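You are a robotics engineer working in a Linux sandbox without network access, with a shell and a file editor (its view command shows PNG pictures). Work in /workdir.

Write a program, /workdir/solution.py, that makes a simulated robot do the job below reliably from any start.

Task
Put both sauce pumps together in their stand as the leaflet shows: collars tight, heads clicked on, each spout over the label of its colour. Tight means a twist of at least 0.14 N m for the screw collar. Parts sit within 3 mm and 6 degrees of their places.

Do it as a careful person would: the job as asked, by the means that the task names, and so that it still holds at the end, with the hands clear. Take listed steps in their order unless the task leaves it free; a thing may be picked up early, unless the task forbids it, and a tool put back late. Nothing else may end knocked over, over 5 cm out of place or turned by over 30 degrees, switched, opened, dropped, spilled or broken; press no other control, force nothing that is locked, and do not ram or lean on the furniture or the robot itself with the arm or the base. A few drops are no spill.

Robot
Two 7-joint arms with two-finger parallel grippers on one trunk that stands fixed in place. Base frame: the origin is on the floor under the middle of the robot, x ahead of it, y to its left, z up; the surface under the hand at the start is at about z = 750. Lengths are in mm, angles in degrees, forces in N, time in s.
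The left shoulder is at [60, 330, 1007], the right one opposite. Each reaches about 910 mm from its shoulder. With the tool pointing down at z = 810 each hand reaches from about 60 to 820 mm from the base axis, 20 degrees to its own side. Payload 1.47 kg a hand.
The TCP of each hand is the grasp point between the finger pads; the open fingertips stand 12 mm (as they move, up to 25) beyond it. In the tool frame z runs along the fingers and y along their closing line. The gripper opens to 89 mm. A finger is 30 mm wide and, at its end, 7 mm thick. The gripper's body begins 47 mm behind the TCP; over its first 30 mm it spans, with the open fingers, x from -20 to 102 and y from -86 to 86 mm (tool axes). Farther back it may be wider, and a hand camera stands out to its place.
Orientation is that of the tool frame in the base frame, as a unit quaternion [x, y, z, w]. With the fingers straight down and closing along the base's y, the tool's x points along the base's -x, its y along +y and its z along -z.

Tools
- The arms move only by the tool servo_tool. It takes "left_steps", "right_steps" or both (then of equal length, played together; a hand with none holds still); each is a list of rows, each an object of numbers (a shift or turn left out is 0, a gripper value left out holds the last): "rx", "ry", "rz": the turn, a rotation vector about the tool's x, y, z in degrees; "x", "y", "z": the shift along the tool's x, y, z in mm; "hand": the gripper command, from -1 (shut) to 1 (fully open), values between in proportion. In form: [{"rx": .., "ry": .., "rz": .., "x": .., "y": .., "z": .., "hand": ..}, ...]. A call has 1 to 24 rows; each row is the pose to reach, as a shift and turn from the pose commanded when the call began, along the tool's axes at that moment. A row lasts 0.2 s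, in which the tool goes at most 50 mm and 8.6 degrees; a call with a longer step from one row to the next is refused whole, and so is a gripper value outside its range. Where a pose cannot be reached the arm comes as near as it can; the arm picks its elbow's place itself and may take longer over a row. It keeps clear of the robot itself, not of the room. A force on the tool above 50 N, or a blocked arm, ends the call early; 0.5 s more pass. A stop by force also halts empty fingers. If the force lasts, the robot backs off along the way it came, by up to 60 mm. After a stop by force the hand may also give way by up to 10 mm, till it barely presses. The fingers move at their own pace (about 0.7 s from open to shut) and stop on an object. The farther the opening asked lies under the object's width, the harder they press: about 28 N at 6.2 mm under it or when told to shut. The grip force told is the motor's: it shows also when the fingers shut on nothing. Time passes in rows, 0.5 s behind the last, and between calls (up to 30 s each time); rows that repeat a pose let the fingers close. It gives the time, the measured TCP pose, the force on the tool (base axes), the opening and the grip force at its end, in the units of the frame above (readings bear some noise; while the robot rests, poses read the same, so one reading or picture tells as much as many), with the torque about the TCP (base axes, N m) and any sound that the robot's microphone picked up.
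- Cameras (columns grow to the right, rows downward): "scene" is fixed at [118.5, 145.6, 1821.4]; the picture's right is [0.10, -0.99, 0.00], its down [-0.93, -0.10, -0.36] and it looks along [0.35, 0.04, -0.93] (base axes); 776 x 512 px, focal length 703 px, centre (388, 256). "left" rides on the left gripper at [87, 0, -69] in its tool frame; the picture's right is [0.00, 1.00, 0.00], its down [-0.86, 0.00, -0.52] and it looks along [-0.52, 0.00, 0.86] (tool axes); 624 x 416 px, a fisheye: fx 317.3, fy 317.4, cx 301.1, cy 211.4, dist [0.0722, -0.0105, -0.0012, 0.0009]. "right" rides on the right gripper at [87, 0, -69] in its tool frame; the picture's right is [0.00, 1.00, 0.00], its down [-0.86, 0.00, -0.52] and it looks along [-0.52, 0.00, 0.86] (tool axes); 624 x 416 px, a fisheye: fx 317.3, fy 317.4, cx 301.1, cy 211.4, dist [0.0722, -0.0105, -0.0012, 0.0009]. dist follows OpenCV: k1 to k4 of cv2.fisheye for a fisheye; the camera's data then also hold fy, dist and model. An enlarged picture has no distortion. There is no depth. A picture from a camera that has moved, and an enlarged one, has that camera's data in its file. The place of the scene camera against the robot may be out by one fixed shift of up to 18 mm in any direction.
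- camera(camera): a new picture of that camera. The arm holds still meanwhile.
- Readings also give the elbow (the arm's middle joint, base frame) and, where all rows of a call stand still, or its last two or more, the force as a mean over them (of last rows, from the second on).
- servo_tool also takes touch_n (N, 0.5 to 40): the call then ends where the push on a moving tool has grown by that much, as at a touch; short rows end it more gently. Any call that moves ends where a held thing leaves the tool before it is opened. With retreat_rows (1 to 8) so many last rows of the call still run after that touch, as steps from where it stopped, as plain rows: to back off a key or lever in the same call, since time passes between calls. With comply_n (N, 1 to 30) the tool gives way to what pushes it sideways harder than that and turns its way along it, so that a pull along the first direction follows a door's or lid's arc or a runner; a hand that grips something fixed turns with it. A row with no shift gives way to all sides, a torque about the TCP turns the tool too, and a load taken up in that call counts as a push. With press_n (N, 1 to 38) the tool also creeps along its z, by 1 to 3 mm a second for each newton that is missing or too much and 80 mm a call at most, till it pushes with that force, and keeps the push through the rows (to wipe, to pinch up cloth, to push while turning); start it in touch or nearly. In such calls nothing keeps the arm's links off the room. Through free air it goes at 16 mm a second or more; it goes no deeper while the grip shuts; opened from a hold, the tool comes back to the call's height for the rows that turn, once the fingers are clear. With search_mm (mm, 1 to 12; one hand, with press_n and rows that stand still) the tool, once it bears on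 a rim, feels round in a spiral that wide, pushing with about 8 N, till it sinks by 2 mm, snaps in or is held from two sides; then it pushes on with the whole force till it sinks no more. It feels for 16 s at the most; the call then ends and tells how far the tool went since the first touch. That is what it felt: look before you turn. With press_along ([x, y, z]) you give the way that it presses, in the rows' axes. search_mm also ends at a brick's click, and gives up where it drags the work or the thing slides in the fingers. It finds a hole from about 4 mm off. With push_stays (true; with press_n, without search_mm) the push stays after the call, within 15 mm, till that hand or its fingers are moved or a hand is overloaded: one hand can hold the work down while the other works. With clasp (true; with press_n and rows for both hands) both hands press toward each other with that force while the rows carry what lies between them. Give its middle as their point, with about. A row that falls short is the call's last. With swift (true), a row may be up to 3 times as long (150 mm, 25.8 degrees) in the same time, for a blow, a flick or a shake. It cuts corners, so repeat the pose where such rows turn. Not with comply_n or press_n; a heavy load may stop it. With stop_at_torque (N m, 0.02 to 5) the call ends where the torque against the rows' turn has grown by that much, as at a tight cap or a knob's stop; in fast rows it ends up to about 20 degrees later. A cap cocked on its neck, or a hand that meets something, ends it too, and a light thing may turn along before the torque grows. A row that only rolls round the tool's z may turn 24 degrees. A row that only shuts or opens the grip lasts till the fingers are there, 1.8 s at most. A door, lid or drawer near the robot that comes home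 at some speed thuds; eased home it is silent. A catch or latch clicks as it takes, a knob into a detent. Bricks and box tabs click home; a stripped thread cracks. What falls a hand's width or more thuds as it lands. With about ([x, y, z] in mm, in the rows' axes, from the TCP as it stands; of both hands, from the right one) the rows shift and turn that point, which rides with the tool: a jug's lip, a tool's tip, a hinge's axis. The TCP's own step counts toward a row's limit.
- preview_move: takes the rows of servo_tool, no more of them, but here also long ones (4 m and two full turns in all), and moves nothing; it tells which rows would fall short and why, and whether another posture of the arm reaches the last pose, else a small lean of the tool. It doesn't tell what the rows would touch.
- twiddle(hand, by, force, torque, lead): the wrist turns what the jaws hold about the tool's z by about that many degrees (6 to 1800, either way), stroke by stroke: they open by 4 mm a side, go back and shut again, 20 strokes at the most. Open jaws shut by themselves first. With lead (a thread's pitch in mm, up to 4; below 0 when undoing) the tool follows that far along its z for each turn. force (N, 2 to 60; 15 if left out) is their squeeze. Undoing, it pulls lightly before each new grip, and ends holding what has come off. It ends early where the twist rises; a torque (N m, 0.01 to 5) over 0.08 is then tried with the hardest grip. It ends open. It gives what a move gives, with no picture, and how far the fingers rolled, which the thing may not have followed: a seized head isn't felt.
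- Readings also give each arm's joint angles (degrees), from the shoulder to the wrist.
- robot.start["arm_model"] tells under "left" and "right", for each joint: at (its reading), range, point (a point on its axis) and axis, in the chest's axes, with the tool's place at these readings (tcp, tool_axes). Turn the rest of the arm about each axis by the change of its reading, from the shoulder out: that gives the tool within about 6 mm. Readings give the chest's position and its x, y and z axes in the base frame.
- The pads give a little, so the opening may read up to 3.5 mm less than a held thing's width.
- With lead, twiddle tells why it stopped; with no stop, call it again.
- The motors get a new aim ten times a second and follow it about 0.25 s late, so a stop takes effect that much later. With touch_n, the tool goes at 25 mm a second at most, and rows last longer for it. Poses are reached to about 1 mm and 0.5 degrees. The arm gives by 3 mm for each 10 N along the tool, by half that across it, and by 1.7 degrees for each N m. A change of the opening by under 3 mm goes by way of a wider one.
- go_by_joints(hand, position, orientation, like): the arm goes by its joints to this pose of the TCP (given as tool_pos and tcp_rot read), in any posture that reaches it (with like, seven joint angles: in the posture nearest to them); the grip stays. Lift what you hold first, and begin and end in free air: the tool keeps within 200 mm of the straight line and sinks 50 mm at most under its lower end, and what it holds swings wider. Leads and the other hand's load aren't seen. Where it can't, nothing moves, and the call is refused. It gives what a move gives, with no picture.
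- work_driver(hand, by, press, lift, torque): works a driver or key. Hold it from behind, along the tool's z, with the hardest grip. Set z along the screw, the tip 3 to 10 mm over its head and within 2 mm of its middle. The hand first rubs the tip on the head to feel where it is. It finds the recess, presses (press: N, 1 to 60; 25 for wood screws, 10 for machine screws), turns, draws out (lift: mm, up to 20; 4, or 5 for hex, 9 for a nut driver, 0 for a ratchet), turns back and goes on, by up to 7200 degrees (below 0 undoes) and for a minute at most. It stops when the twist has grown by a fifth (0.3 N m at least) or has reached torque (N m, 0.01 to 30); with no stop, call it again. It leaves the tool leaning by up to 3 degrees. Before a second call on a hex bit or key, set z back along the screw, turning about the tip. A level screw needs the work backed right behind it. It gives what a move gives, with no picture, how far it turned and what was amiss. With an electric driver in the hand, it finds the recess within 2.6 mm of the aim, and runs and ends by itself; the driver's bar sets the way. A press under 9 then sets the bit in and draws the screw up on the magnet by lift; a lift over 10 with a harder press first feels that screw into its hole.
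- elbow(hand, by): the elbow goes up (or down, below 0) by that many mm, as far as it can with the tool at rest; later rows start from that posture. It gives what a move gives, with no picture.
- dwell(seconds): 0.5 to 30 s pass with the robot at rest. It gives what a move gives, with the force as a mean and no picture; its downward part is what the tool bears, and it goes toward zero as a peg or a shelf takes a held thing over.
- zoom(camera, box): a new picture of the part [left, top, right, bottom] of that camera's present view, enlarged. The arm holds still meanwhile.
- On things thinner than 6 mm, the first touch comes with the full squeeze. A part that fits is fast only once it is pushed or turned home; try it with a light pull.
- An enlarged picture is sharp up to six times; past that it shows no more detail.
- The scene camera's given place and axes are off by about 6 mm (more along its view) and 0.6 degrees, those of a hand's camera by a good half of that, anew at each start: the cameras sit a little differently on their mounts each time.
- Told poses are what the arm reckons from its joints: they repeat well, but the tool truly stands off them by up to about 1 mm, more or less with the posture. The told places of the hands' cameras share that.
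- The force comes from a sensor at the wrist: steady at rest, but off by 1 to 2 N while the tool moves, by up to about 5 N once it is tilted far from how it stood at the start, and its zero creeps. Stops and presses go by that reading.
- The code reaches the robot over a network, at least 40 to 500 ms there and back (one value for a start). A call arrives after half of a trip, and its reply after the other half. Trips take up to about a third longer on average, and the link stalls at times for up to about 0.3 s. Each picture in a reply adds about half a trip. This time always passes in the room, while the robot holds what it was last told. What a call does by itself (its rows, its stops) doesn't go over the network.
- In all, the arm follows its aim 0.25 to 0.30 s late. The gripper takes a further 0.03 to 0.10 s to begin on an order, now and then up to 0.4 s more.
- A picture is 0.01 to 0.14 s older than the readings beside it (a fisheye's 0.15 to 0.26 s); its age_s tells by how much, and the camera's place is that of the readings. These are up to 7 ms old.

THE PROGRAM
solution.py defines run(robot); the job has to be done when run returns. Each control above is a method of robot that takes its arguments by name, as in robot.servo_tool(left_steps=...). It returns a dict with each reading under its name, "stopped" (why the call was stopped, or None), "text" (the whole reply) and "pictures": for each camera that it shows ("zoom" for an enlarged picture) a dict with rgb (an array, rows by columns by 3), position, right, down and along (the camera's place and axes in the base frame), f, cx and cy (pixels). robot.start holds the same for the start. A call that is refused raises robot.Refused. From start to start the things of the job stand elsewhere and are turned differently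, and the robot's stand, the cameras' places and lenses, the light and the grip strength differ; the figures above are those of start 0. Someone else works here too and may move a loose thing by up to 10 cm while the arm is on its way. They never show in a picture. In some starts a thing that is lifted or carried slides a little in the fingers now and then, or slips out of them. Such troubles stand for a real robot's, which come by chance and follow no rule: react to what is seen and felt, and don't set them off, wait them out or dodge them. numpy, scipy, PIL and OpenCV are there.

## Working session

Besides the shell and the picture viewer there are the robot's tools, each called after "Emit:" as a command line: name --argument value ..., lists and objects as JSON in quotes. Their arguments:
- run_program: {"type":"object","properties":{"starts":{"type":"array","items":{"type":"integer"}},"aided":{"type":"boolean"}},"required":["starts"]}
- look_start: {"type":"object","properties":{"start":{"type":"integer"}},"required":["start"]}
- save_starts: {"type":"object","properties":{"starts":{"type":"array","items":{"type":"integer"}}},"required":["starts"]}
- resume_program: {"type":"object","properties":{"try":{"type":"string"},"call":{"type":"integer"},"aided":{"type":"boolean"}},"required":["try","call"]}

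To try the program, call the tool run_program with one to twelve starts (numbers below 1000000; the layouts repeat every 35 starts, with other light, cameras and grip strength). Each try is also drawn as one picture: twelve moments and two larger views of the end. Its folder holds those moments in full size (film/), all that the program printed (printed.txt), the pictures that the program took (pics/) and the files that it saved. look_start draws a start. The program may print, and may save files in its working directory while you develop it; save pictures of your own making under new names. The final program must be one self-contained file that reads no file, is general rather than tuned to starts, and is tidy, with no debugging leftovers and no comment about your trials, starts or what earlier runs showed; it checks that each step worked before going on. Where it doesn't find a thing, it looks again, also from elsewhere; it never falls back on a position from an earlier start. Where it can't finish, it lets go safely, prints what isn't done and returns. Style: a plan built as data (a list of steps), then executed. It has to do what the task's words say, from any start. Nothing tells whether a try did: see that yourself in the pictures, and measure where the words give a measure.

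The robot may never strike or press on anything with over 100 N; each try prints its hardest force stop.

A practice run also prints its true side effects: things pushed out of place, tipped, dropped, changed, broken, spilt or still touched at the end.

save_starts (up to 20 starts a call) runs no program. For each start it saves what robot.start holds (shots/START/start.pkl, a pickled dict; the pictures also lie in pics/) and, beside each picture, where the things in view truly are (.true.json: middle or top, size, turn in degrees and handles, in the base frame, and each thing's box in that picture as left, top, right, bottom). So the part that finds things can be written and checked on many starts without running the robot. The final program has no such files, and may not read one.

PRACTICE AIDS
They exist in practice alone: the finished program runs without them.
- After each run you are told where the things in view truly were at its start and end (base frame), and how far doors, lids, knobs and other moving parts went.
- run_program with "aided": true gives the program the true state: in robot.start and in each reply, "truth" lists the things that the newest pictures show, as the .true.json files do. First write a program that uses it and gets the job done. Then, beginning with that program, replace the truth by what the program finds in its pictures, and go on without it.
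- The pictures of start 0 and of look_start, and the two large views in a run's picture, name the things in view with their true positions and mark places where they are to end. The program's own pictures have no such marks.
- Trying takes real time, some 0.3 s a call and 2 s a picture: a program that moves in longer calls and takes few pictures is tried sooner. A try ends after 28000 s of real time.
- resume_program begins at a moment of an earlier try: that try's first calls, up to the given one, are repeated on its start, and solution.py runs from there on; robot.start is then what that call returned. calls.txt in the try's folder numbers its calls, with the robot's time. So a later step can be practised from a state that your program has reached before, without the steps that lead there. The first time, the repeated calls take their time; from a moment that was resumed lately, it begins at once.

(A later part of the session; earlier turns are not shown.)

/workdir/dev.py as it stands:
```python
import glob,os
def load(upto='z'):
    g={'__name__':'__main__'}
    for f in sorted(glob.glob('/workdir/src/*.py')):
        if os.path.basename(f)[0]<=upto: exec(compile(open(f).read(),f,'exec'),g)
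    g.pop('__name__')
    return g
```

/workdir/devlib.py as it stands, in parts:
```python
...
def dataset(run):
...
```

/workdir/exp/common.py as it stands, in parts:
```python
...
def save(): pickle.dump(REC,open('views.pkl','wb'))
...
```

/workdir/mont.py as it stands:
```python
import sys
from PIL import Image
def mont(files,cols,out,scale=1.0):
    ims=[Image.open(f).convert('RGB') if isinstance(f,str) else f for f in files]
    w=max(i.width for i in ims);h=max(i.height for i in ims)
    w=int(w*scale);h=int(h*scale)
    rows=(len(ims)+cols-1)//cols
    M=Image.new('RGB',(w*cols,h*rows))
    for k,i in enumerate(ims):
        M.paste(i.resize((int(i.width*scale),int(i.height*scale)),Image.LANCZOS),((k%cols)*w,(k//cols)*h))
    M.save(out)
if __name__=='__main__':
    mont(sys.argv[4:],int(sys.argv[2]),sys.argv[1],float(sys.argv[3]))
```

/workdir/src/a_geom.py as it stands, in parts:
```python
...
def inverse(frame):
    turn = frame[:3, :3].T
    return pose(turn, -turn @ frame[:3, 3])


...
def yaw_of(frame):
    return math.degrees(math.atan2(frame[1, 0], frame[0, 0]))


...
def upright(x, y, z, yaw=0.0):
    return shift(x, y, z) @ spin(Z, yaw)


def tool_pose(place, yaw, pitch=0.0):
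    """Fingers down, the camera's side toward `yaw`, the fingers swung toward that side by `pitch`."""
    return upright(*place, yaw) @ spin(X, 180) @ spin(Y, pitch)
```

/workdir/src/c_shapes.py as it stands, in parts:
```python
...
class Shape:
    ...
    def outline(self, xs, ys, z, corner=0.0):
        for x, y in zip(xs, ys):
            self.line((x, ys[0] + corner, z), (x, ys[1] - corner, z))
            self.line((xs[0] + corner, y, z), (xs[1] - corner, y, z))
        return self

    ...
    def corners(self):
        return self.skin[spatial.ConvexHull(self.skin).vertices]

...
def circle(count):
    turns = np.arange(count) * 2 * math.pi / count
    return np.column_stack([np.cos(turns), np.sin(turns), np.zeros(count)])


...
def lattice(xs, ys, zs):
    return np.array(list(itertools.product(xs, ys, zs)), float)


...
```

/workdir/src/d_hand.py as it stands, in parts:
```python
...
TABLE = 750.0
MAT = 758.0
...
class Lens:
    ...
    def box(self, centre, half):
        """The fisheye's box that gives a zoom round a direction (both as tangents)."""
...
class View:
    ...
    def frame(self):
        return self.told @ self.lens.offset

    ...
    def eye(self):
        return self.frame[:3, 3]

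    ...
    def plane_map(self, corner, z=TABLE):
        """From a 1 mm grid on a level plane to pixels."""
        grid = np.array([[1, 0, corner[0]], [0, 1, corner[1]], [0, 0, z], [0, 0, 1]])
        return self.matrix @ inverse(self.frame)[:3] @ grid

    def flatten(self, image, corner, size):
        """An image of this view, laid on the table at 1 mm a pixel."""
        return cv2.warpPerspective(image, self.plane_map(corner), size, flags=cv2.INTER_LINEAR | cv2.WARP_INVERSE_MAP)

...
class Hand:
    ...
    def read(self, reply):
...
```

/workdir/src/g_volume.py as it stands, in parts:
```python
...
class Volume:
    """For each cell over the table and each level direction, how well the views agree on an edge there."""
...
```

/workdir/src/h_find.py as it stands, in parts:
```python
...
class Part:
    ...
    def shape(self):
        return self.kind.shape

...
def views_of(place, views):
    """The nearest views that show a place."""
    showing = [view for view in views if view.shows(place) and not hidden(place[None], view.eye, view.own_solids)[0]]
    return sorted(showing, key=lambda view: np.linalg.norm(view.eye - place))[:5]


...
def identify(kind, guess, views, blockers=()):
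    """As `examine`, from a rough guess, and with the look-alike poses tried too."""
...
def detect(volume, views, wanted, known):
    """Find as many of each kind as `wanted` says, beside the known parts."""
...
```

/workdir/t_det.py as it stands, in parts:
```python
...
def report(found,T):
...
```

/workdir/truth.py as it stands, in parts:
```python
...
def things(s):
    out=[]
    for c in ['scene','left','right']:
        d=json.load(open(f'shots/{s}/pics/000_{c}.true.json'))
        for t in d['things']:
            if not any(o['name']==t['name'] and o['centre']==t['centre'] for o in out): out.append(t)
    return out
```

```bash
cd /workdir && cat devlib.py exp/common.py exp/collect2.py t_det.py truth.py; ls exp runs
```

```text
import dev,pickle,time,sys,os,json
globals().update(dev.load())
from PIL import Image,ImageDraw
from mont import mont
np.set_printoptions(precision=2,suppress=True,linewidth=200)
def loadviews(run,name='views.pkl'):
    R=pickle.load(open(f'runs/{run}/{name}','rb'))
    st=pickle.load(open('shots/0/start.pkl','rb'))
    lens={s:Lens(st['pictures'][s]) for s in ('left','right')}
    out=[]
    for r in R:
        v=View.__new__(View); v.__dict__.update(r); v.lens=lens[r['side']]; out.append(v)
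    return out,lens
def overlay(view,items,text='',crop=None,size=500,gain=1.0):
    k=2
    im=cv2.resize(np.clip(255*(view.rgb/255.)**(1/gain),0,255).astype('u1'),None,fx=k,fy=k,interpolation=cv2.INTER_CUBIC); allp=[]
    for shape,frame,col in items:
        hubs,pl,ways,n=outline_from(shape,frame,view.eye,view.own_solids)
        if not len(pl): continue
        px=(view.project(pl)[0]+.5)*k-.5; allp.append(px)
    if crop and allp:
        P=np.vstack(allp); c=(P.min(0)+P.max(0))/2; h=np.ptp(P,axis=0).max()/2*crop
    else: c=np.array([624.,624]); h=624
    s=size/(2*h); M=np.array([[s,0,size/2-s*c[0]],[0,s,size/2-s*c[1]]])
    im=cv2.warpAffine(cv2.GaussianBlur(im,(0,0),max(.1,.4/s)),M,(size,size))
    for px,(_,_,col) in zip(allp,items):
        for p in px@M[:,:2].T+M[:,2]: cv2.circle(im,(int(p[0]*8),int(p[1]*8)),8,col,-1,cv2.LINE_AA,3)
    im=Image.fromarray(im); ImageDraw.Draw(im).text((4,4),text,fill=(255,255,0),font_size=15); return im
from truth import things
NAMES={'pump stand':'stand','sauce jar':'jar','jar lid':'lid','pump barrel':'barrel','valve ball':'ball','pump spring':'spring','pump plunger':'plunger','screw collar':'collar','red pump head':'red head','green pump head':'green head'}
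def dataset(run):
    V,lens=loadviews(run); V=[v for v in V if v.tag=='survey']
    f=f'runs/{run}/off.pkl'
    if not os.path.exists(f):
        t0=time.time(); ok=calibrate(V); print('calib',ok,time.time()-t0,[(l.offset[:3,3],turn_of(l.offset)) for l in lens.values()])
        pickle.dump({s:l.offset for s,l in lens.items()},open(f,'wb'))
    for s,o in pickle.load(open(f,'rb')).items(): lens[s].offset=o
    T=things(int(run.split('start')[1])%35)
    if os.path.exists(f'runs/{run}/truth.pkl'):
        for t in pickle.load(open(f'runs/{run}/truth.pkl','rb')):
            if not any(o['name']==t['name'] and np.linalg.norm(np.subtract(o['centre'],t['centre']))<8 for o in T): T.append(t)
    return V,[dict(t,name=NAMES[t['name']]) for t in T if t['name'] in NAMES],T
import pickle,time
np.set_printoptions(precision=2,suppress=True,linewidth=200)
def tip(gap): return 12+math.sqrt(55**2-(gap/2-8.9)**2)-42.04
REC=[]
def keep(tag,h,v,**k):
    REC.append(dict(tag=tag,side=h.side,rgb=v.rgb,told=v.told,matrix=v.matrix,tool=v.tool,gap=v.gap,joints=h.joints,**k))
def save(): pickle.dump(REC,open('views.pkl','wb'))
def settle(h,s=0.5): return h.read(h.robot.dwell(seconds=s))
def go(h,T):
    q,ok=h.chain.solve(T)
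    if not ok[0]: return False
    try: hop(h,T,q[0],2)
    except h.robot.Refused as e:
        print('refused',T[:3,3],q[0],e); return False
    settle(h); return True
def hop(h,T,q,depth):
    try: h.jump(T,q)
    except h.robot.Refused:
        print('  split',h.joints,q)
        if not depth: raise
        m=(h.joints+q)/2; Tm=h.chain.forward(m)[0][0]
        if Tm[2,3]<950: raise
        hop(h,Tm,m,depth-1); hop(h,T,q,depth-1)
def park(h):
    sg=1 if h.side=='left' else -1
    go(h,tool_pose(h.chain.shoulder+330*heading(sg*55)+[0,0,130],sg*55-sg*90))
def camera_at(h,eye,target):
    z=unit(np.array(target,float)-eye); out=[]
    for roll in (0,30,-30,60,-60,90,-90,180):
        x=unit(np.cross(-Z,z)); C=pose(np.array([x,np.cross(z,x),z]).T,eye)@spin(Z,roll)
        if go(h,C@inverse(MOUNT)): return True
    print('no camera pose',eye); return False
def say(tag,h,r=None):
    print(tag,h.pose[:3,3],'F',h.force,'M',h.moment,'gap',h.gap,'sq',h.squeeze,'' if r is None else [l.replace("; the commanded pose now lies on the row's line, as far along as the tool got",'') for l in r['text'].split('\n') if not l.startswith(('left_','right_','chest','left joints','right joints','clock'))])
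from scipy import spatial
def run(robot):
  try:
    t0=time.time()
    H={s:Hand(robot,s) for s in ('left','right')}
    TR=list(robot.start['truth'])
    def travel(h,T,q):
        path=h.arc(q,45)
        r=h.follow(path); 
        d=np.abs(h.joints-q).max()
        print(h.side,T[:3,3],'rows',len(path),'low',path[:,2,3].min().round(),'miss',(h.pose[:3,3]-T[:3,3]),'dq',(h.joints-q),r['clock'],r['stopped'])
        if d>20: h.jump(T,q); print('  jumped',h.joints-q)
        h.rest()
    def park(h):
        T=tool_pose(h.chain.shoulder+330*heading(h.outward*55)+[0,0,110],h.outward*55-h.outward*90); q,ok=h.chain.solve(T); travel(h,T,q[0])
    for h in H.values():
        T=h.pose.copy(); T[2,3]=max(T[2,3],1080); h.glide(T); h.grip(0)
    for h in H.values(): park(h)
    grid=[np.array([320+165*i,190*(j+i%2/2),1120.]) for i in range(-2,4) for j in range(-4,6)]
    near=lambda p:min(H.values(),key=lambda h:h.bearing(p)[1])
    def visit(st):
        for h in H.values():
            mine=[p for p in st if near(p) is h]; k=0
            while mine:
                p=min(mine,key=lambda p:np.linalg.norm(p-h.pose[:3,3])); mine=[m for m in mine if m is not p]
                az,r=h.bearing(p); k+=1; sg=1 if k//2%2 else -1
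                Ts=[camera_pose(p,az+sg*a,pi) for a,pi in ((60,25),(90,20),(120,15),(40,25),(20,30),(0,35),(0,45))]
                q,ok=h.chain.solve(Ts)
                ok&=np.array([h.bearing(carry(T,[0,0,-330]))[1]>230 for T in Ts])
                if not ok.any(): print('skip',p); continue
                i=ok.argmax(); travel(h,Ts[i],q[i])
                rep=robot.zoom(camera=h.side,box=h.lens.box((0,-.2),.8)); keep('survey',h,View(rep['pictures']['zoom'],h.lens,h.pose,h.gap),option=i,round=rnd)
                TR.extend(rep.get('truth',[]))
            if k: park(h)
    first=[p for p in grid if p[0]>250 and near(p).bearing(p)[1]<470 and -520<p[1]<620]
    rnd=0; visit(first)
    P=np.array([t['centre'][:2] for t in TR if any(w in t['name'] for w in ('pump','sauce jar','lid','ball','collar'))])
    eq=spatial.ConvexHull(P).equations
    second=[p for p in grid if not any(p is f for f in first) and (eq[:,:2]@p[:2]+eq[:,2]).max()<60 and near(p).bearing(p)[1]>250]
    rnd=1; visit(second)
    print(len(first),len(second),time.time()-t0)
    out=[]
    for t in TR:
        if not any(o['name']==t['name'] and o['centre']==t['centre'] for o in out): out.append(t)
    pickle.dump(out,open('truth.pkl','wb'))
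  finally: save()
from devlib import *
def report(found,T):
    out=[]; used=set()
    for p in found:
        c=[t for t in T if t['name']==p.kind.name]
        t=min(c,key=lambda t:np.linalg.norm(p.middle[:2]-t['centre'][:2])) if c else None
        d=np.linalg.norm(p.middle-t['centre']) if t else -1
        if t is None: out.append(f'{p.kind.name}:{p.belief:.1f}?t{p.tilt:.0f}')
        elif d>6 or abs(p.tilt-min(t['tilt'],180-t['tilt'] if p.kind.reversals else 999))>4 and p.kind.name!='ball': out.append(f'!!{p.kind.name}:{p.belief:.1f} d{d:.0f} at{p.middle.round()} tilt{p.tilt:.0f}/{t["tilt"]}')
        else: out.append(f'{p.kind.name[:3]}:{p.belief:.1f}'+(f'(t{p.tilt:.0f})' if p.tilt>25 and p.kind.name!='ball' else '')); 
        if d<=6: used.add(id(t))
    out+=[f'MISSED {t["name"]}{t["centre"]}t{t["tilt"]}' for t in T if id(t) not in used]
    return ' '.join(out)
if __name__=='__main__':
  for run in sys.argv[1:]:
    V,T,ALL=dataset(run); t0=time.time()
    E=np.array([v.eye[:2] for v in V]); vol=Volume(V,E.min(0)-[60,160],E.max(0)+220)
    found=detect(vol,V,{k:k.count for k in KINDS.values()},[])
    print(run,'%.0fs'%(time.time()-t0),len(found),report(found,T))
import json,pickle
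def things(s):
    out=[]
    for c in ['scene','left','right']:
        d=json.load(open(f'shots/{s}/pics/000_{c}.true.json'))
        for t in d['things']:
            if not any(o['name']==t['name'] and o['centre']==t['centre'] for o in out): out.append(t)
    return out
exp:
asm1.py
collect.py
collect2.py
common.py
head1.py
show.py
thread1.py
thread2.py

runs:
002_start1
004_start1
005_start1
006_start2
007_start14
007_start2
007_start20
008_start2
009_start2
010_start2
011_start2
012_start2
013_start2
014_start2
015_start35
015_start55
```

View /workdir/start0/pics/000_scene.png

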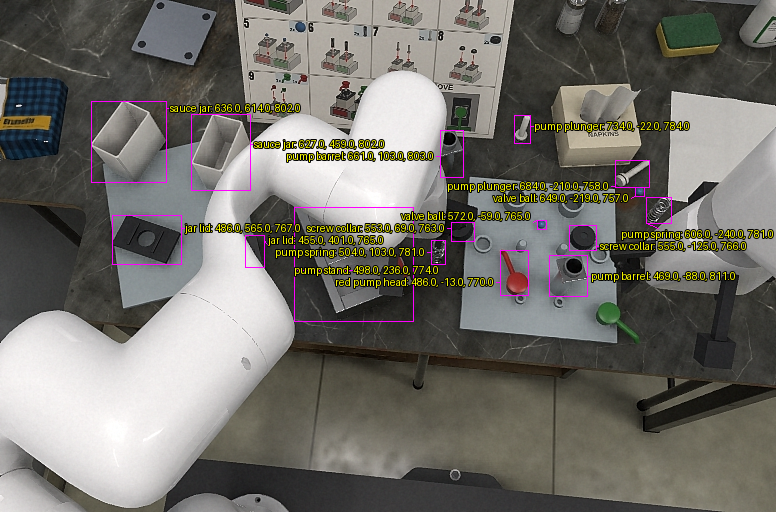

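```bash
cd /workdir && cat exp/asm1.py | head -80; cat exp/thread2.py exp/head1.py | head -90; python3 -c "
from truth import things
for t in things(0): print({k:v for k,v in t.items() if k!='box'})
"
```

```text
def run(robot):
  try:
    H={s:Hand(robot,s) for s in ('left','right')}
    L,R=H['left'],H['right']
    for h in H.values():
        T=h.pose.copy(); T[2,3]=1120
        rows=h.rows_to(T); rows[0]['hand']=-1
        h.servo(rows)
    for h in H.values(): park(h)
    S=upright(656.2,205,750,-97.2); P=carry(S,[-46,0,0])[:2]
    def exact(h,T):
        h.glide(T); settle(h); h.glide(T); settle(h)
    def pick(h,p,yaw,w,ground,up):
        z=ground+up+tip(w)
        go(h,tool_pose((*p,1000),yaw)); h.grip(w+20)
        T=tool_pose((*p,z),yaw)
        exact(h,moved(T,(0,0,20))); r=h.glide(T,touch_n=6)
        r=h.grip(w-8); say('grip',h)
        r=h.glide(tool_pose((*p,1000),yaw)); say('lift',h,r); settle(h)
        if h.gap<w-3:
            r=robot.camera(camera=h.side); t=min(r['truth'],key=lambda t:np.linalg.norm(np.array(t['centre'][:2])-p)); print(t)
            pick(h,t['centre'][:2],wrap(t['yaw']+90,180),w,ground,up)
    def put(h,name,p,yaw,w,up,z0,z1,force=4,opening=14):
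        go(h,tool_pose((*p,1000),yaw)); 
        exact(h,tool_pose((*p,z0+up+tip(w)),yaw)); keep('hover '+name,h,h.look_at([[*p,z0+10]],60))
        r=h.glide(tool_pose((*p,z1+up+tip(w)),yaw),touch_n=force); say(name,h,r); print('   foot at',h.pose[2,3]-up-tip(w))
        if opening:
            r=h.grip(w+opening); say('open',h,r); h.glide(tool_pose((*p,990),yaw)); settle(h); keep('done '+name,h,h.look_at([[*p,850]],50))
    pick(L,(703.4,465.3),4,52,758,70); put(L,'jar',P,-7.2,52,70,808,748)
    pick(L,(593,436),13,54,758,7); put(L,'lid',P,-7.2,54,7,856,835)
    pick(L,(590,-63),62,27,758,95); put(L,'barrel',P,-7.2,27,95,866,758)
    pick(L,(476,-155),90,14,750,2); put(L,'ball',P,-7.2,14,2,884,871)
    pick(L,(514,74),-20,19,750,48); put(L,'spring',P,-7.2,19,48,882,825)
    pick(L,(538,173),90,10,750,52); put(L,'plunger',P,-7.2,10,52,882,826)
    park(L)
    pick(R,(571+23*math.cos(math.radians(145)),-318+23*math.sin(math.radians(145))),-35,33,750,10); put(R,'relay',(530,150),-90,33,10,765,748)
    park(R)
    pick(L,(472,-83),100,38,750,5); put(L,'level',(500,280),0,38,5,765,746); pick(L,(500,280),0,38,750,4); put(L,'collar',P,-97,38,4,925,848,opening=0)
  finally: save()
def run(robot):
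  try:
    class Mini(Hand):
        def __init__(s,side): s.robot=robot; s.side=side; s.read(robot.start)
    L=Mini('left')
    say('start',L); print(L.joints)
    for k in range(4):
        r=L.read(robot.twiddle(hand='left',by=720,force=20,torque=0.2,lead=2)); say('tw',L,r); print(L.joints[6], r['clock']); print(r['text'])
        rr=robot.camera(camera='left')
        print([ (t['name'],t['centre'],t['yaw']) for t in rr['truth'] if 'collar' in t['name'] or 'barrel' in t['name']])
        if r['stopped'] or r['fingers rolled']<700: break
    r=L.grip(20); say('g',L,r)
    for k in range(8):
        r=L.servo([{'rz':3.0},{'rz':3.0},{'rz':3.0}]); say('t',L,r)
    r=L.grip(55)
    rr=robot.camera(camera='left')
    print([ t for t in rr['truth'] if 'collar' in t['name'] or 'barrel' in t['name']])
  finally: pass
def run(robot):
  try:
    robot.start['pictures']=robot.camera(camera='left')['pictures']
    L=Hand(robot,'left')
    S=upright(656.2,205,750,-97.2); P=np.array([661,251.3])
    def exact(h,T):
        h.glide(T); settle(h); h.glide(T); settle(h)
    def pick(h,p,yaw,w,ground,up):
        z=ground+up+tip(w)
        go(h,tool_pose((*p,1000),yaw)); h.grip(w+20)
        T=tool_pose((*p,z),yaw)
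        exact(h,moved(T,(0,0,20))); r=h.glide(T,touch_n=6)
        r=h.grip(w-12); say('grip',h)
        r=h.glide(tool_pose((*p,1000),yaw)); say('lift',h,r); settle(h)
    L.glide(moved(L.pose,(0,0,110)))
    pick(L,(530,150),90,33,750,10)
    off=10+tip(33)
    go(L,tool_pose((*P,1000),-7.2)); exact(L,tool_pose((*P,915+off),-7.2)); keep('hover head',L,L.look_at([[*P,910]],60))
    r=L.glide(tool_pose((*P,885+off),-7.2),touch_n=3); say('touch',L,r); print('foot',L.pose[2,3]-off)
    for k in range(22):
        r=L.servo([{'z':1.5}]*3); say('push',L,r); print('   foot',round(L.pose[2,3]-off,1),r.get('left_mean force'))
        if 'click' in r['text'] or L.force[2]>35: break
    keep('pushed head',L,L.look_at([[*P,890]],60))
    for k in range(16):
        r=L.servo([{'z':-2.0}]*3); say('pull',L,r); print('   foot',round(L.pose[2,3]-off,1),r.get('left_mean force'))
        if L.force[2]<-3: break
  finally: save()
{'name': 'pump stand', 'centre': [498.0, 236.0, 774.0], 'size': [190.0, 124.0, 48.0], 'yaw': 28.0, 'tilt': 0, 'foot_top_z': [750.0, 798.0]}
{'name': 'sauce jar', 'centre': [636.0, 614.0, 802.0], 'size': [52.0, 92.0, 88.0], 'yaw': -111.0, 'tilt': 0, 'foot_top_z': [758.0, 846.0]}
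{'name': 'jar lid', 'centre': [486.0, 565.0, 767.0], 'size': [54.0, 94.0, 19.0], 'yaw': -14.0, 'tilt': 0, 'foot_top_z': [758.0, 776.0]}
{'name': 'pump barrel', 'centre': [661.0, 103.0, 803.0], 'size': [36.0, 36.0, 106.0], 'yaw': -66.0, 'tilt': 0, 'foot_top_z': [750.0, 856.0]}
{'name': 'valve ball', 'centre': [572.0, -59.0, 765.0], 'size': [14.0, 14.0, 14.0], 'yaw': -108.0, 'tilt': 0, 'foot_top_z': [758.0, 772.0]}
{'name': 'pump spring', 'centre': [504.0, 103.0, 781.0], 'size': [19.0, 18.0, 62.0], 'yaw': 22.0, 'tilt': 0, 'foot_top_z': [750.0, 812.0]}
{'name': 'pump plunger', 'centre': [734.0, -22.0, 784.0], 'size': [20.0, 20.0, 68.0], 'yaw': 58.0, 'tilt': 0, 'foot_top_z': [750.0, 818.0]}
{'name': 'sauce jar', 'centre': [627.0, 459.0, 802.0], 'size': [52.0, 92.0, 88.0], 'yaw': 79.0, 'tilt': 0, 'foot_top_z': [758.0, 846.0]}
{'name': 'jar lid', 'centre': [455.0, 401.0, 765.0], 'size': [54.0, 94.0, 19.0], 'yaw': -70.0, 'tilt': 8, 'foot_top_z': [749.0, 780.0]}
{'name': 'pump barrel', 'centre': [469.0, -88.0, 811.0], 'size': [36.0, 36.0, 106.0], 'yaw': -165.0, 'tilt': 0, 'foot_top_z': [758.0, 864.0]}
{'name': 'valve ball', 'centre': [649.0, -219.0, 757.0], 'size': [14.0, 14.0, 14.0], 'yaw': -136.0, 'tilt': 0, 'foot_top_z': [750.0, 764.0]}
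{'name': 'pump spring', 'centre': [606.0, -240.0, 781.0], 'size': [19.0, 18.0, 62.0], 'yaw': 132.0, 'tilt': 0, 'foot_top_z': [750.0, 812.0]}
{'name': 'pump plunger', 'centre': [684.0, -210.0, 758.0], 'size': [20.0, 20.0, 68.0], 'yaw': 41.0, 'tilt': 95, 'foot_top_z': [743.0, 773.0]}
{'name': 'screw collar', 'centre': [553.0, 69.0, 763.0], 'size': [38.0, 38.0, 16.0], 'yaw': 107.0, 'tilt': 19, 'foot_top_z': [748.0, 779.0]}
{'name': 'red pump head', 'centre': [486.0, -13.0, 770.0], 'size': [33.0, 79.0, 25.0], 'yaw': 113.0, 'tilt': 0, 'foot_top_z': [758.0, 783.0]}
{'name': 'screw collar', 'centre': [555.0, -125.0, 766.0], 'size': [38.0, 38.0, 16.0], 'yaw': -14.0, 'tilt': 0, 'foot_top_z': [758.0, 774.0]}
```

```bash
cd /workdir && cat dev.py && python3 - <<'E'
import pickle
st=pickle.load(open('shots/0/start.pkl','rb'))
print(st['arm_model']['left']['range'])
E
cat > t_mat.py <<'E'
from devlib import *
ims=[]
for run in sys.argv[1:]:
    V,T,ALL=dataset(run)
    corner=np.array([100,-700.]); size=(1000,1600)
    st=[]
    for v in V:
        M=v.plane_map(corner,MAT)@np.diag([2,2,1.])
        im=cv2.warpPerspective(v.rgb,M,(500,800),flags=cv2.INTER_LINEAR|cv2.WARP_INVERSE_MAP).astype('f4')
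        ok=cv2.warpPerspective(v.clear,M,(500,800),flags=cv2.INTER_NEAREST|cv2.WARP_INVERSE_MAP)>0
        im[~ok]=np.nan; st.append(im)
        print(v.side,np.nanpercentile(im.reshape(-1,3),[20,50,90],axis=0).ravel())
    med=np.nan_to_num(np.nanmedian(st,axis=0))
    ims.append(Image.fromarray(np.ascontiguousarray(med.astype('u1').transpose(1,0,2)[::-1,::-1])))
mont(ims,1).save('v/a.png') if False else None
W=Image.new('RGB',(1600,500*((len(ims)+1)//2)))
for i,im in enumerate(ims): W.paste(im,(800*(i%2),500*(i//2)))
W.save('v/a.png')
E
python3 t_mat.py 015_start35 015_start55 007_start2 007_start14 2>/dev/null | head -40
```

```text
import glob,os
def load(upto='z'):
    g={'__name__':'__main__'}
    for f in sorted(glob.glob('/workdir/src/*.py')):
        if os.path.basename(f)[0]<=upto: exec(compile(open(f).read(),f,'exec'),g)
    g.pop('__name__')
    return g
[[-175.0, 175.0], [-116.0, 118.0], [-175.0, 175.0], [-3.0, 181.0], [-175.0, 175.0], [-95.0, 178.0], [-175.0, 175.0]]
left [ 66.  68.  64.  99. 100.  91. 175. 184. 182.]
left [ 66.  67.  60.  93.  95.  88. 164. 175. 174.]
left [ 60.  61.  56.  94.  93.  84. 166. 175. 175.]
left [ 62.  62.  56. 101. 100.  90. 197. 199. 193.]
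left [ 69.  70.  65.  95.  96.  89. 189. 196. 194.]
right [ 78.  78.  69. 103. 103.  92. 186. 186. 172.]
right [ 67.  66.  62.  85.  84.  75. 179. 187. 186.]
right [ 70.  69.  61.  92.  92.  83. 231. 223. 194.]
right [ 63.  62.  57.  94.  94.  86. 222. 220. 213.]
right [ 61.  60.  55.  91.  90.  79. 176. 183. 179.]
left [ 59.  60.  56.  81.  81.  75. 165. 174. 173.]
left [ 75.  76.  70. 126. 126. 117. 217. 215. 207.]
left [ 68.  69.  63. 129. 127. 112. 205. 204. 192.]
left [ 59.  60.  54.  95.  96.  86. 193. 202. 196.]
right [ 65.  65.  58.  91.  90.  81. 182. 190. 186.]
right [ 72.  71.  63. 100.  99.  90. 205. 204. 195.]
right [ 66.  65.  57.  87.  86.  77. 212. 209. 192.]
left [ 49.  51.  49.  83.  82.  78. 166. 167. 167.]
left [ 44.  46.  44.  80.  82.  75. 134. 142. 145.]
left [ 53.  54.  51. 100. 103.  91. 138. 147. 150.]
left [ 45.  46.  43.  74.  76.  71. 132. 139. 142.]
left [ 50.  51.  48. 102. 103.  93. 167. 170. 172.]
right [ 78.  76.  65. 127. 124. 105. 143. 141. 121.]
right [ 45.  43.  37.  95.  93.  79. 141. 139. 119.]
right [ 48.  43.  35. 110. 108.  92. 143. 142. 122.]
right [ 74.  71.  64. 127. 125. 106. 141. 139. 120.]
right [ 50.  47.  42. 101. 101.  86. 146. 145. 126.]
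left [ 48.  50.  47.  66.  69.  66. 144. 153. 156.]
left [ 49.  50.  50.  68.  69.  65. 128. 140. 145.]
left [ 41.  42.  41.  58.  59.  57. 127. 138. 143.]
left [ 46.  48.  45.  61.  63.  60. 158. 159. 154.]
left [ 53.  55.  53. 114. 116. 112. 176. 177. 171.]
left [ 50.  51.  47.  74.  75.  71. 176. 176. 168.]
left [ 57.  58.  54.  86.  89.  81. 182. 185. 183.]
left [ 60.  62.  60.  78.  79.  75. 162. 167. 166.]
left [ 67.  68.  66.  88.  89.  85. 165. 171. 172.]
left [ 69.  71.  66. 106. 110. 105. 189. 197. 195.]
left [ 72.  73.  69. 126. 130. 124. 204. 207. 208.]
left [ 55.  57.  56.  89.  90.  87. 182. 194. 199.]
left [ 58.  60.  59.  97.  98.  94. 172. 175. 177.]
```

View /workdir/v/a.png

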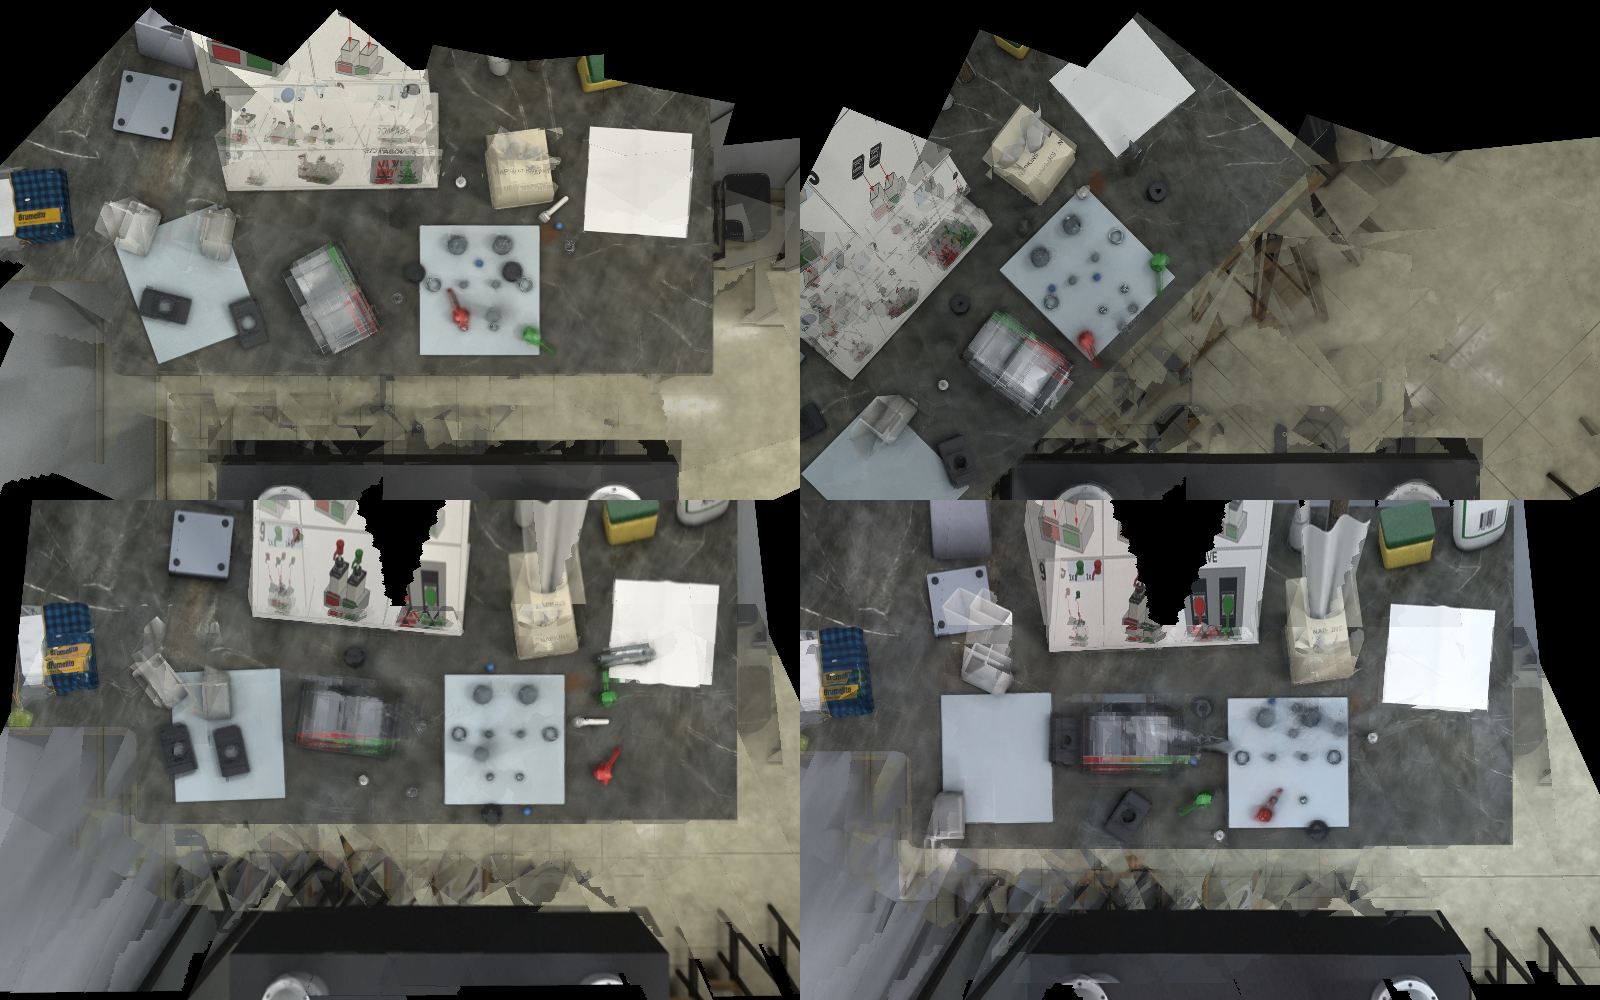

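```bash
cd /workdir && cat > t_mat.py <<'E'
from devlib import *
ims=[]
for run in sys.argv[1:]:
    V,T,ALL=dataset(run)
    P=np.array([t['centre'][:2] for t in T])
    corner=P.min(0)-250; size=tuple(int(v)+500 for v in np.ptp(P,axis=0))
    table=cv2.fillConvexPoly(np.zeros(size[::-1],np.uint8),cv2.convexHull(np.int32(P-corner)),1)>0
    F=[cv2.warpPerspective(v.shade,v.plane_map(corner,MAT),size,flags=cv2.INTER_LINEAR|cv2.WARP_INVERSE_MAP) for v in V]
    C=[v.flatten(v.clear,corner,size)>0 for v in V]
    acc=np.zeros((*size[::-1],3)); n=np.zeros(size[::-1])
    for lens in {v.lens for v in V}:
        px=np.vstack([f[c&table][::7] for f,c,v in zip(F,C,V) if v.lens is lens])
        dark=np.median(px[px[:,1]<np.percentile(px[:,1],40)],axis=0)
        print(run,np.exp(dark)-12)
        for f,c,v in zip(F,C,V):
            if v.lens is lens: acc+=c[...,None]*(f-dark); n+=c
    m=acc/np.maximum(n,1)[...,None]
    im=np.dstack([m[...,1]*200,128+(m[...,1]-m[...,0])*1500,128+(m[...,2]-m[...,0])*800])
    im=np.hstack([im[...,k].T[::-1,::-1] for k in range(3)])
    ims.append(Image.fromarray(np.clip(im,0,255).astype('u1')).resize((1800,330)))
W=Image.new('RGB',(1800,330*len(ims)))
for i,im in enumerate(ims): W.paste(im,(0,330*i))
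W.save('v/a.png')
E
python3 t_mat.py 015_start35 015_start55 007_start2 007_start14 2>&1 | tail
```

```text
015_start35 [63.56 64.29 59.07]
015_start35 [62.86 61.7  55.22]
015_start55 [48.43 49.87 47.25]
015_start55 [49.02 49.75 44.5 ]
007_start2 [64.72 66.45 64.06]
007_start2 [67.05 67.03 61.72]
007_start14 [61.99 61.84 61.64]
007_start14 [53.65 56.8  57.65]
```

View /workdir/v/a.png

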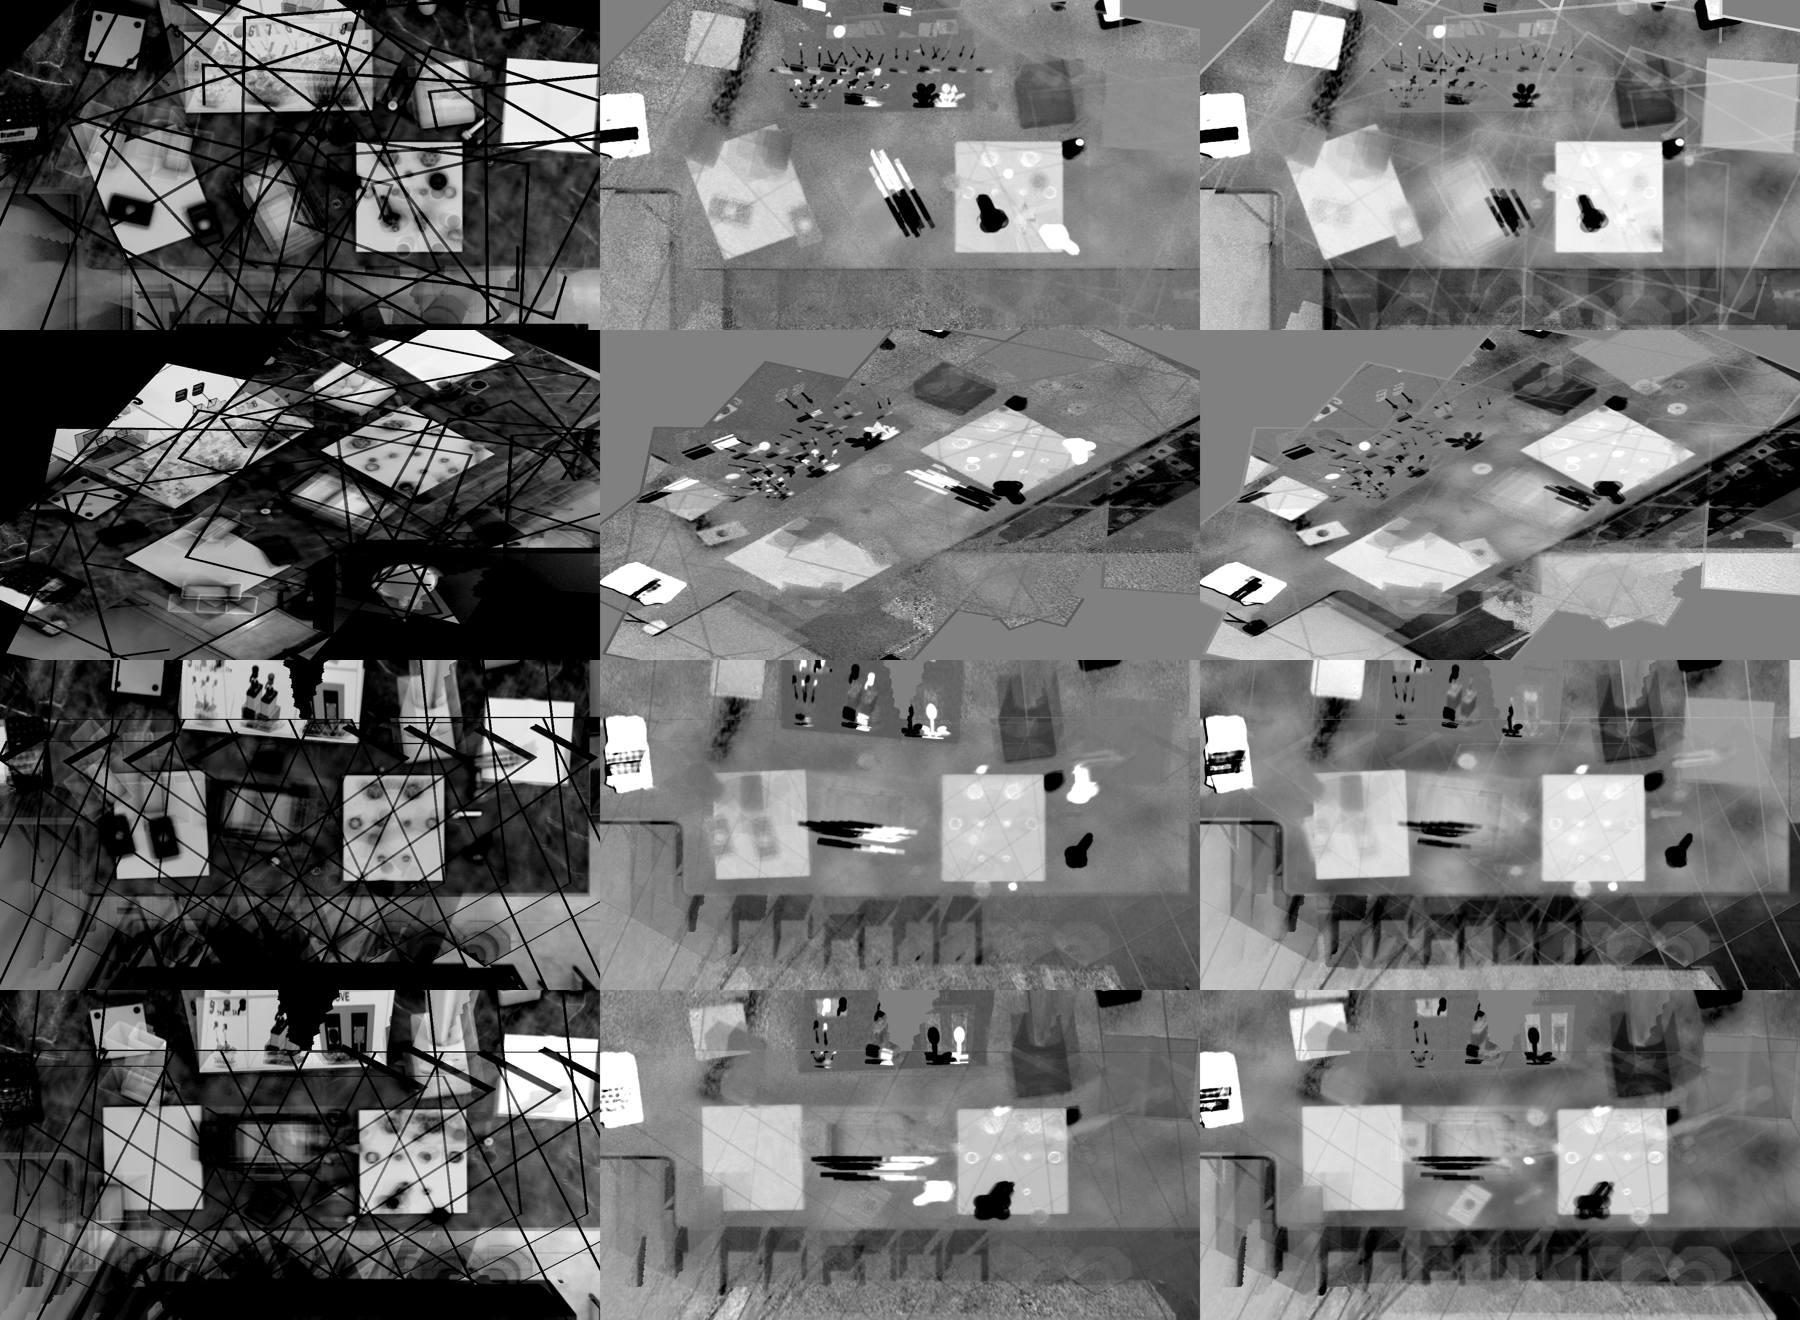

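```bash
cd /workdir
cat > src/i_scene.py <<'E'


# ---------------------------------------------------------------- what is on the table

def inside(outline, places):
    """How far places lie inside the convex hull of some points (below 0: outside)."""
    sides = spatial.ConvexHull(outline[:, :2]).equations
    return -(places[..., :2] @ sides[:, :2].T + sides[:, 2]).max(axis=-1)


def find_mats(views, area):
    """The corners of the pale blue mats in and round an area of the table."""
    corner, size = area.min(axis=0) - 280, tuple(int(v) + 560 for v in np.ptp(area, axis=0))
    table = cv2.fillConvexPoly(np.zeros(size[::-1], np.uint8), cv2.convexHull(np.int32(area - corner)), 1) > 0
    votes, voters = np.zeros(size[::-1]), np.zeros(size[::-1])
    for lens in {view.lens for view in views}:
        own = [view for view in views if view.lens is lens]
        samples = np.vstack([view.flatten(view.shade, corner, size)[table & (view.flatten(view.clear, corner, size) > 0)][::9]
                             for view in own])
        if len(samples) < 100:
            continue
        marble = np.median(samples[samples[:, 1] <= np.percentile(samples[:, 1], 40)], axis=0)
        for view in own:
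            r, g, b = np.moveaxis(cv2.blur(view.shade, (3, 3)) - marble, 2, 0)
            pale = (g > 0.35) & (np.abs(g - r - 0.075) < 0.055) & (np.abs(b - r - 0.14) < 0.11)
            votes += view.flatten(pale * view.clear, corner, size, MAT)
            voters += view.flatten(view.clear, corner, size, MAT)
    mask = cv2.morphologyEx(np.uint8(votes > 0.45 * voters), cv2.MORPH_OPEN, np.ones((15, 15)))
    patches = cv2.findContours(mask, cv2.RETR_EXTERNAL, cv2.CHAIN_APPROX_SIMPLE)[0]
    boxes = [cv2.minAreaRect(patch) for patch in patches if cv2.contourArea(patch) > 15000]
    return [corner + cv2.boxPoints(box) for box in boxes if 160 < min(box[1]) and max(box[1]) < 330]


def pillars(points):
    """The points, and the space under them down to the mats."""
    drops = points[:, None] - 12.0 * np.arange(20)[:, None] * Z
    return np.unique(np.rint(drops[drops[..., 2] > MAT + 4] / 4), axis=0) * 4


CHEST = lattice(np.arange(60, 161, 20), np.arange(-460, 461, 20), np.arange(810, 1011, 40))


class Scene:
    """The stand with what is fitted in it, the loose parts, the mats and all other things."""

    def __init__(self):
        self.stand, self.pumps, self.loose = None, {"red": {}, "green": {}}, []
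        self.clutter, self.mats, self.area = np.zeros((0, 3)), [], None

    @property
    def fitted(self):
        return [part for pump in self.pumps.values() for part in pump.values()]

    @property
    def assembly(self):
        return [self.stand] + self.fitted if self.stand else []

    @property
    def parts(self):
        return self.assembly + self.loose

    def others(self, part):
        return [other for other in self.parts if other is not part]

    def missing(self):
        present = [part.kind for part in self.fitted + self.loose + [self.stand] if part]
        return {kind: kind.count - present.count(kind) for kind in KINDS.values() if kind.count > present.count(kind)}

    def obstacles(self, parts):
        return np.vstack([self.clutter, CHEST, *(part.skin for part in parts)])

    def ground(self, places, margin=2.0):
        heights = np.full(places.shape[:-1], TABLE)
        for mat in self.mats:
            heights[inside(mat, places) > -margin] = MAT
        return heights

    def skyline(self, places, reach):
        """The height of the tallest thing within reach of some places."""
        points = np.vstack([self.clutter, *(part.corners for part in self.parts)])
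        return points[spatial.KDTree(places[:, :2]).query(points[:, :2])[0] < reach, 2].max(initial=MAT)

    def shift_assembly(self, move):
        for part in self.assembly:
            part.frame = move @ part.frame

    def take_in(self, views, centre=np.zeros(3), radius=np.inf):
        """Bring up to date all that lies within a radius of a place."""
        def concerned(places):
            return np.linalg.norm(places[..., :2] - centre[:2], axis=-1) < radius

        def again(part):
            near = views_of(part.middle, views)
            if len(near) < 3 or not concerned(part.middle):
                return Part(part.kind, part.frame)
            return identify(part.kind, part.frame, near, self.others(part))

        eyes = np.array([view.eye[:2] for view in views])
        volume = Volume(views, eyes.min(axis=0) - 200, eyes.max(axis=0) + 200)
        stand = again(self.stand) if self.stand else None
        if not stand or stand.belief < 1:
            stand = next(iter(detect(volume, views, {KINDS["stand"]: 1}, [])), None)
        if stand and self.stand:
            self.shift_assembly(level(stand.frame) @ inverse(self.stand.frame))
        elif stand:
            self.stand = Part(stand.kind, level(stand.frame))
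        self.loose = [part for part in map(again, self.loose) if part.belief >= 1]
        self.loose += detect(volume, views, {**self.missing(), KINDS["stand"]: 0}, self.parts)
        cloud = volume.cloud()
        for part in self.parts:
            cloud = cloud[spatial.KDTree(part.skin).query(cloud)[0] > 8]
        self.clutter = np.vstack([self.clutter[~concerned(self.clutter)], pillars(cloud[concerned(cloud)])])

    def free_spots(self, part):
        """Level places to set a part down, each with the room round it."""
        low, high = self.area.min(axis=0), self.area.max(axis=0)
        spots = lattice(np.arange(low[0], high[0], 15), np.arange(low[1], high[1], 15), [0])
        size = np.linalg.norm(part.shape.corners[:, :2], axis=1).max()
        room = spatial.KDTree(self.obstacles(self.others(part))[:, :2]).query(spots[:, :2])[0] - size
        spots[:, 2] = self.ground(spots, size + 12)
        usable = (inside(self.area, spots) > 0) & (spots[:, 2] == self.ground(spots, -size - 6)) & (room > 10)
        return spots[usable], room[usable]
E
python3 - <<'E'
import re
p='/workdir/src/d_hand.py'; s=open(p).read()
s=s.replace('''    def flatten(self, image, corner, size):
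        """An image of this view, laid on the table at 1 mm a pixel."""
        return cv2.warpPerspective(image, self.plane_map(corner), size, flags=cv2.INTER_LINEAR | cv2.WARP_INVERSE_MAP)''','''    def flatten(self, image, corner, size, z=TABLE):
        """An image of this view, laid on a level plane at 1 mm a pixel."""
        return cv2.warpPerspective(image, self.plane_map(corner, z), size, flags=cv2.INTER_LINEAR | cv2.WARP_INVERSE_MAP)''')
open(p,'w').write(s)
p='/workdir/src/a_geom.py'; s=open(p).read()
s=s.replace('''def tool_pose(''','''def level(frame):
    return upright(*frame[:3, 3], yaw_of(frame))


def tool_pose(''')
open(p,'w').write(s)
E
cat > t_scene.py <<'E'
from devlib import *
from t_det import report
def draw_scene(S,V,extra=()):
    corner=np.array([100,-700.]); st=[]
    for v in V:
        M=v.plane_map(corner,MAT)@np.diag([2,2,1.])
        im=cv2.warpPerspective(v.rgb,M,(500,800),flags=cv2.INTER_LINEAR|cv2.WARP_INVERSE_MAP).astype('f4')
        ok=cv2.warpPerspective(v.clear,M,(500,800),flags=cv2.INTER_NEAREST|cv2.WARP_INVERSE_MAP)>0
        im[~ok]=np.nan; st.append(im)
    med=np.ascontiguousarray(np.nan_to_num(np.nanmedian(st,axis=0)).astype('u1'))
    px=lambda P:np.int32((P[:,:2]-corner)/2)
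    for p in S.clutter[np.argsort(S.clutter[:,2])]:
        c=cv2.applyColorMap(np.uint8([[np.clip((p[2]-750)*1.5,0,255)]]),cv2.COLORMAP_JET)[0,0][::-1]
        cv2.circle(med,tuple(int(v) for v in px(p[None])[0]),1,tuple(int(x) for x in c),-1)
    for m in S.mats: cv2.polylines(med,[px(m)],True,(255,0,255),1)
    for p in S.parts: cv2.polylines(med,[cv2.convexHull(px(p.corners))],True,(255,255,0),1)
    return Image.fromarray(np.ascontiguousarray(med.transpose(1,0,2)[::-1,::-1]))
if __name__=='__main__':
  import warnings; warnings.simplefilter('ignore')
  ims=[]
  for run in sys.argv[1:]:
    V,T,ALL=dataset(run); S=Scene(); t0=time.time()
    S.take_in(V); S.area=np.vstack([p.corners[:,:2] for p in S.parts]); t1=time.time(); S.mats=find_mats(V,S.area)
    print(run,t1-t0,time.time()-t1,len(S.clutter),[np.linalg.norm(m[:2]-m[1:3],axis=1) for m in S.mats],report(S.parts,T))
    pickle.dump(dict(parts=[(p.kind.name,p.frame) for p in S.parts],clutter=S.clutter,mats=S.mats,area=S.area),open(f'runs/{run}/scene.pkl','wb'))
    ims.append(draw_scene(S,V))
  W=Image.new('RGB',(1600,500*((len(ims)+1)//2)))
  for i,im in enumerate(ims): W.paste(im,(800*(i%2),500*(i//2)))
  W.save('v/a.png')
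E
python3 t_scene.py 015_start35 015_start55 007_start2 007_start14 2>&1 | tail
```

```text
015_start35 29.98635244369507 1.2477118968963623 7492 [array([220.97, 260.42]), array([260., 240.])] sta:1.0 bal:2.7 green head:2.7?t1 jar:2.3 lid:2.3 lid:2.2 jar:2.2 red:2.1 bal:2.1 plu:2.0(t94) !!collar:1.9 d1 at[ 554. -125.  765.] tilt4/0 bar:1.9 plu:1.8 col:1.8 spr:1.8 spr:1.7 bar:1.3
015_start55 35.094860315322876 1.4877989292144775 11249 [array([220.64, 260.61]), array([240.42, 260.92])] sta:1.0 jar:2.8 bal:2.6 lid:2.6 red:2.6 green head:2.5?t1 bal:2.5 col:2.4 bar:2.4 bar:2.4 lid:2.4 plu:2.2 col:2.1 spr:1.8 spr:1.8 plu:1.6 !!jar:1.1 d5 at[262. 708. 802.] tilt8/0
007_start2 39.21314811706543 1.098451852798462 2010 [array([207., 260.]), array([220.5 , 259.96]), array([260., 241.])] sta:1.0 lid:2.5 lid:2.5 bal:2.4 col:2.1 bal:2.0 red:2.0 green head:1.9?t3 plu:1.9(t95) plu:1.8 col:1.7 spr:1.4 bar:1.4 spr:1.3 jar:1.1 !!jar:2.4 d1 at[703. 464. 801.] tilt180/0 MISSED barrel[783.0, -350.0, 766.0]t87
007_start14 34.931323528289795 0.8277492523193359 2990 [array([271., 254.]), array([219.44, 260.01]), array([261., 249.])] sta:1.0 jar:2.2 bar:2.1 red:2.0 lid:2.0 plu:1.9 jar:1.9 green head:1.8?t1 bal:1.8 col:1.7 lid:1.6 plu:1.6 col:1.6 spr:1.4 spr:1.4 MISSED ball[576.0, 112.0, 757.0]t0 MISSED barrel[605.0, 89.0, 785.0]t61
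```

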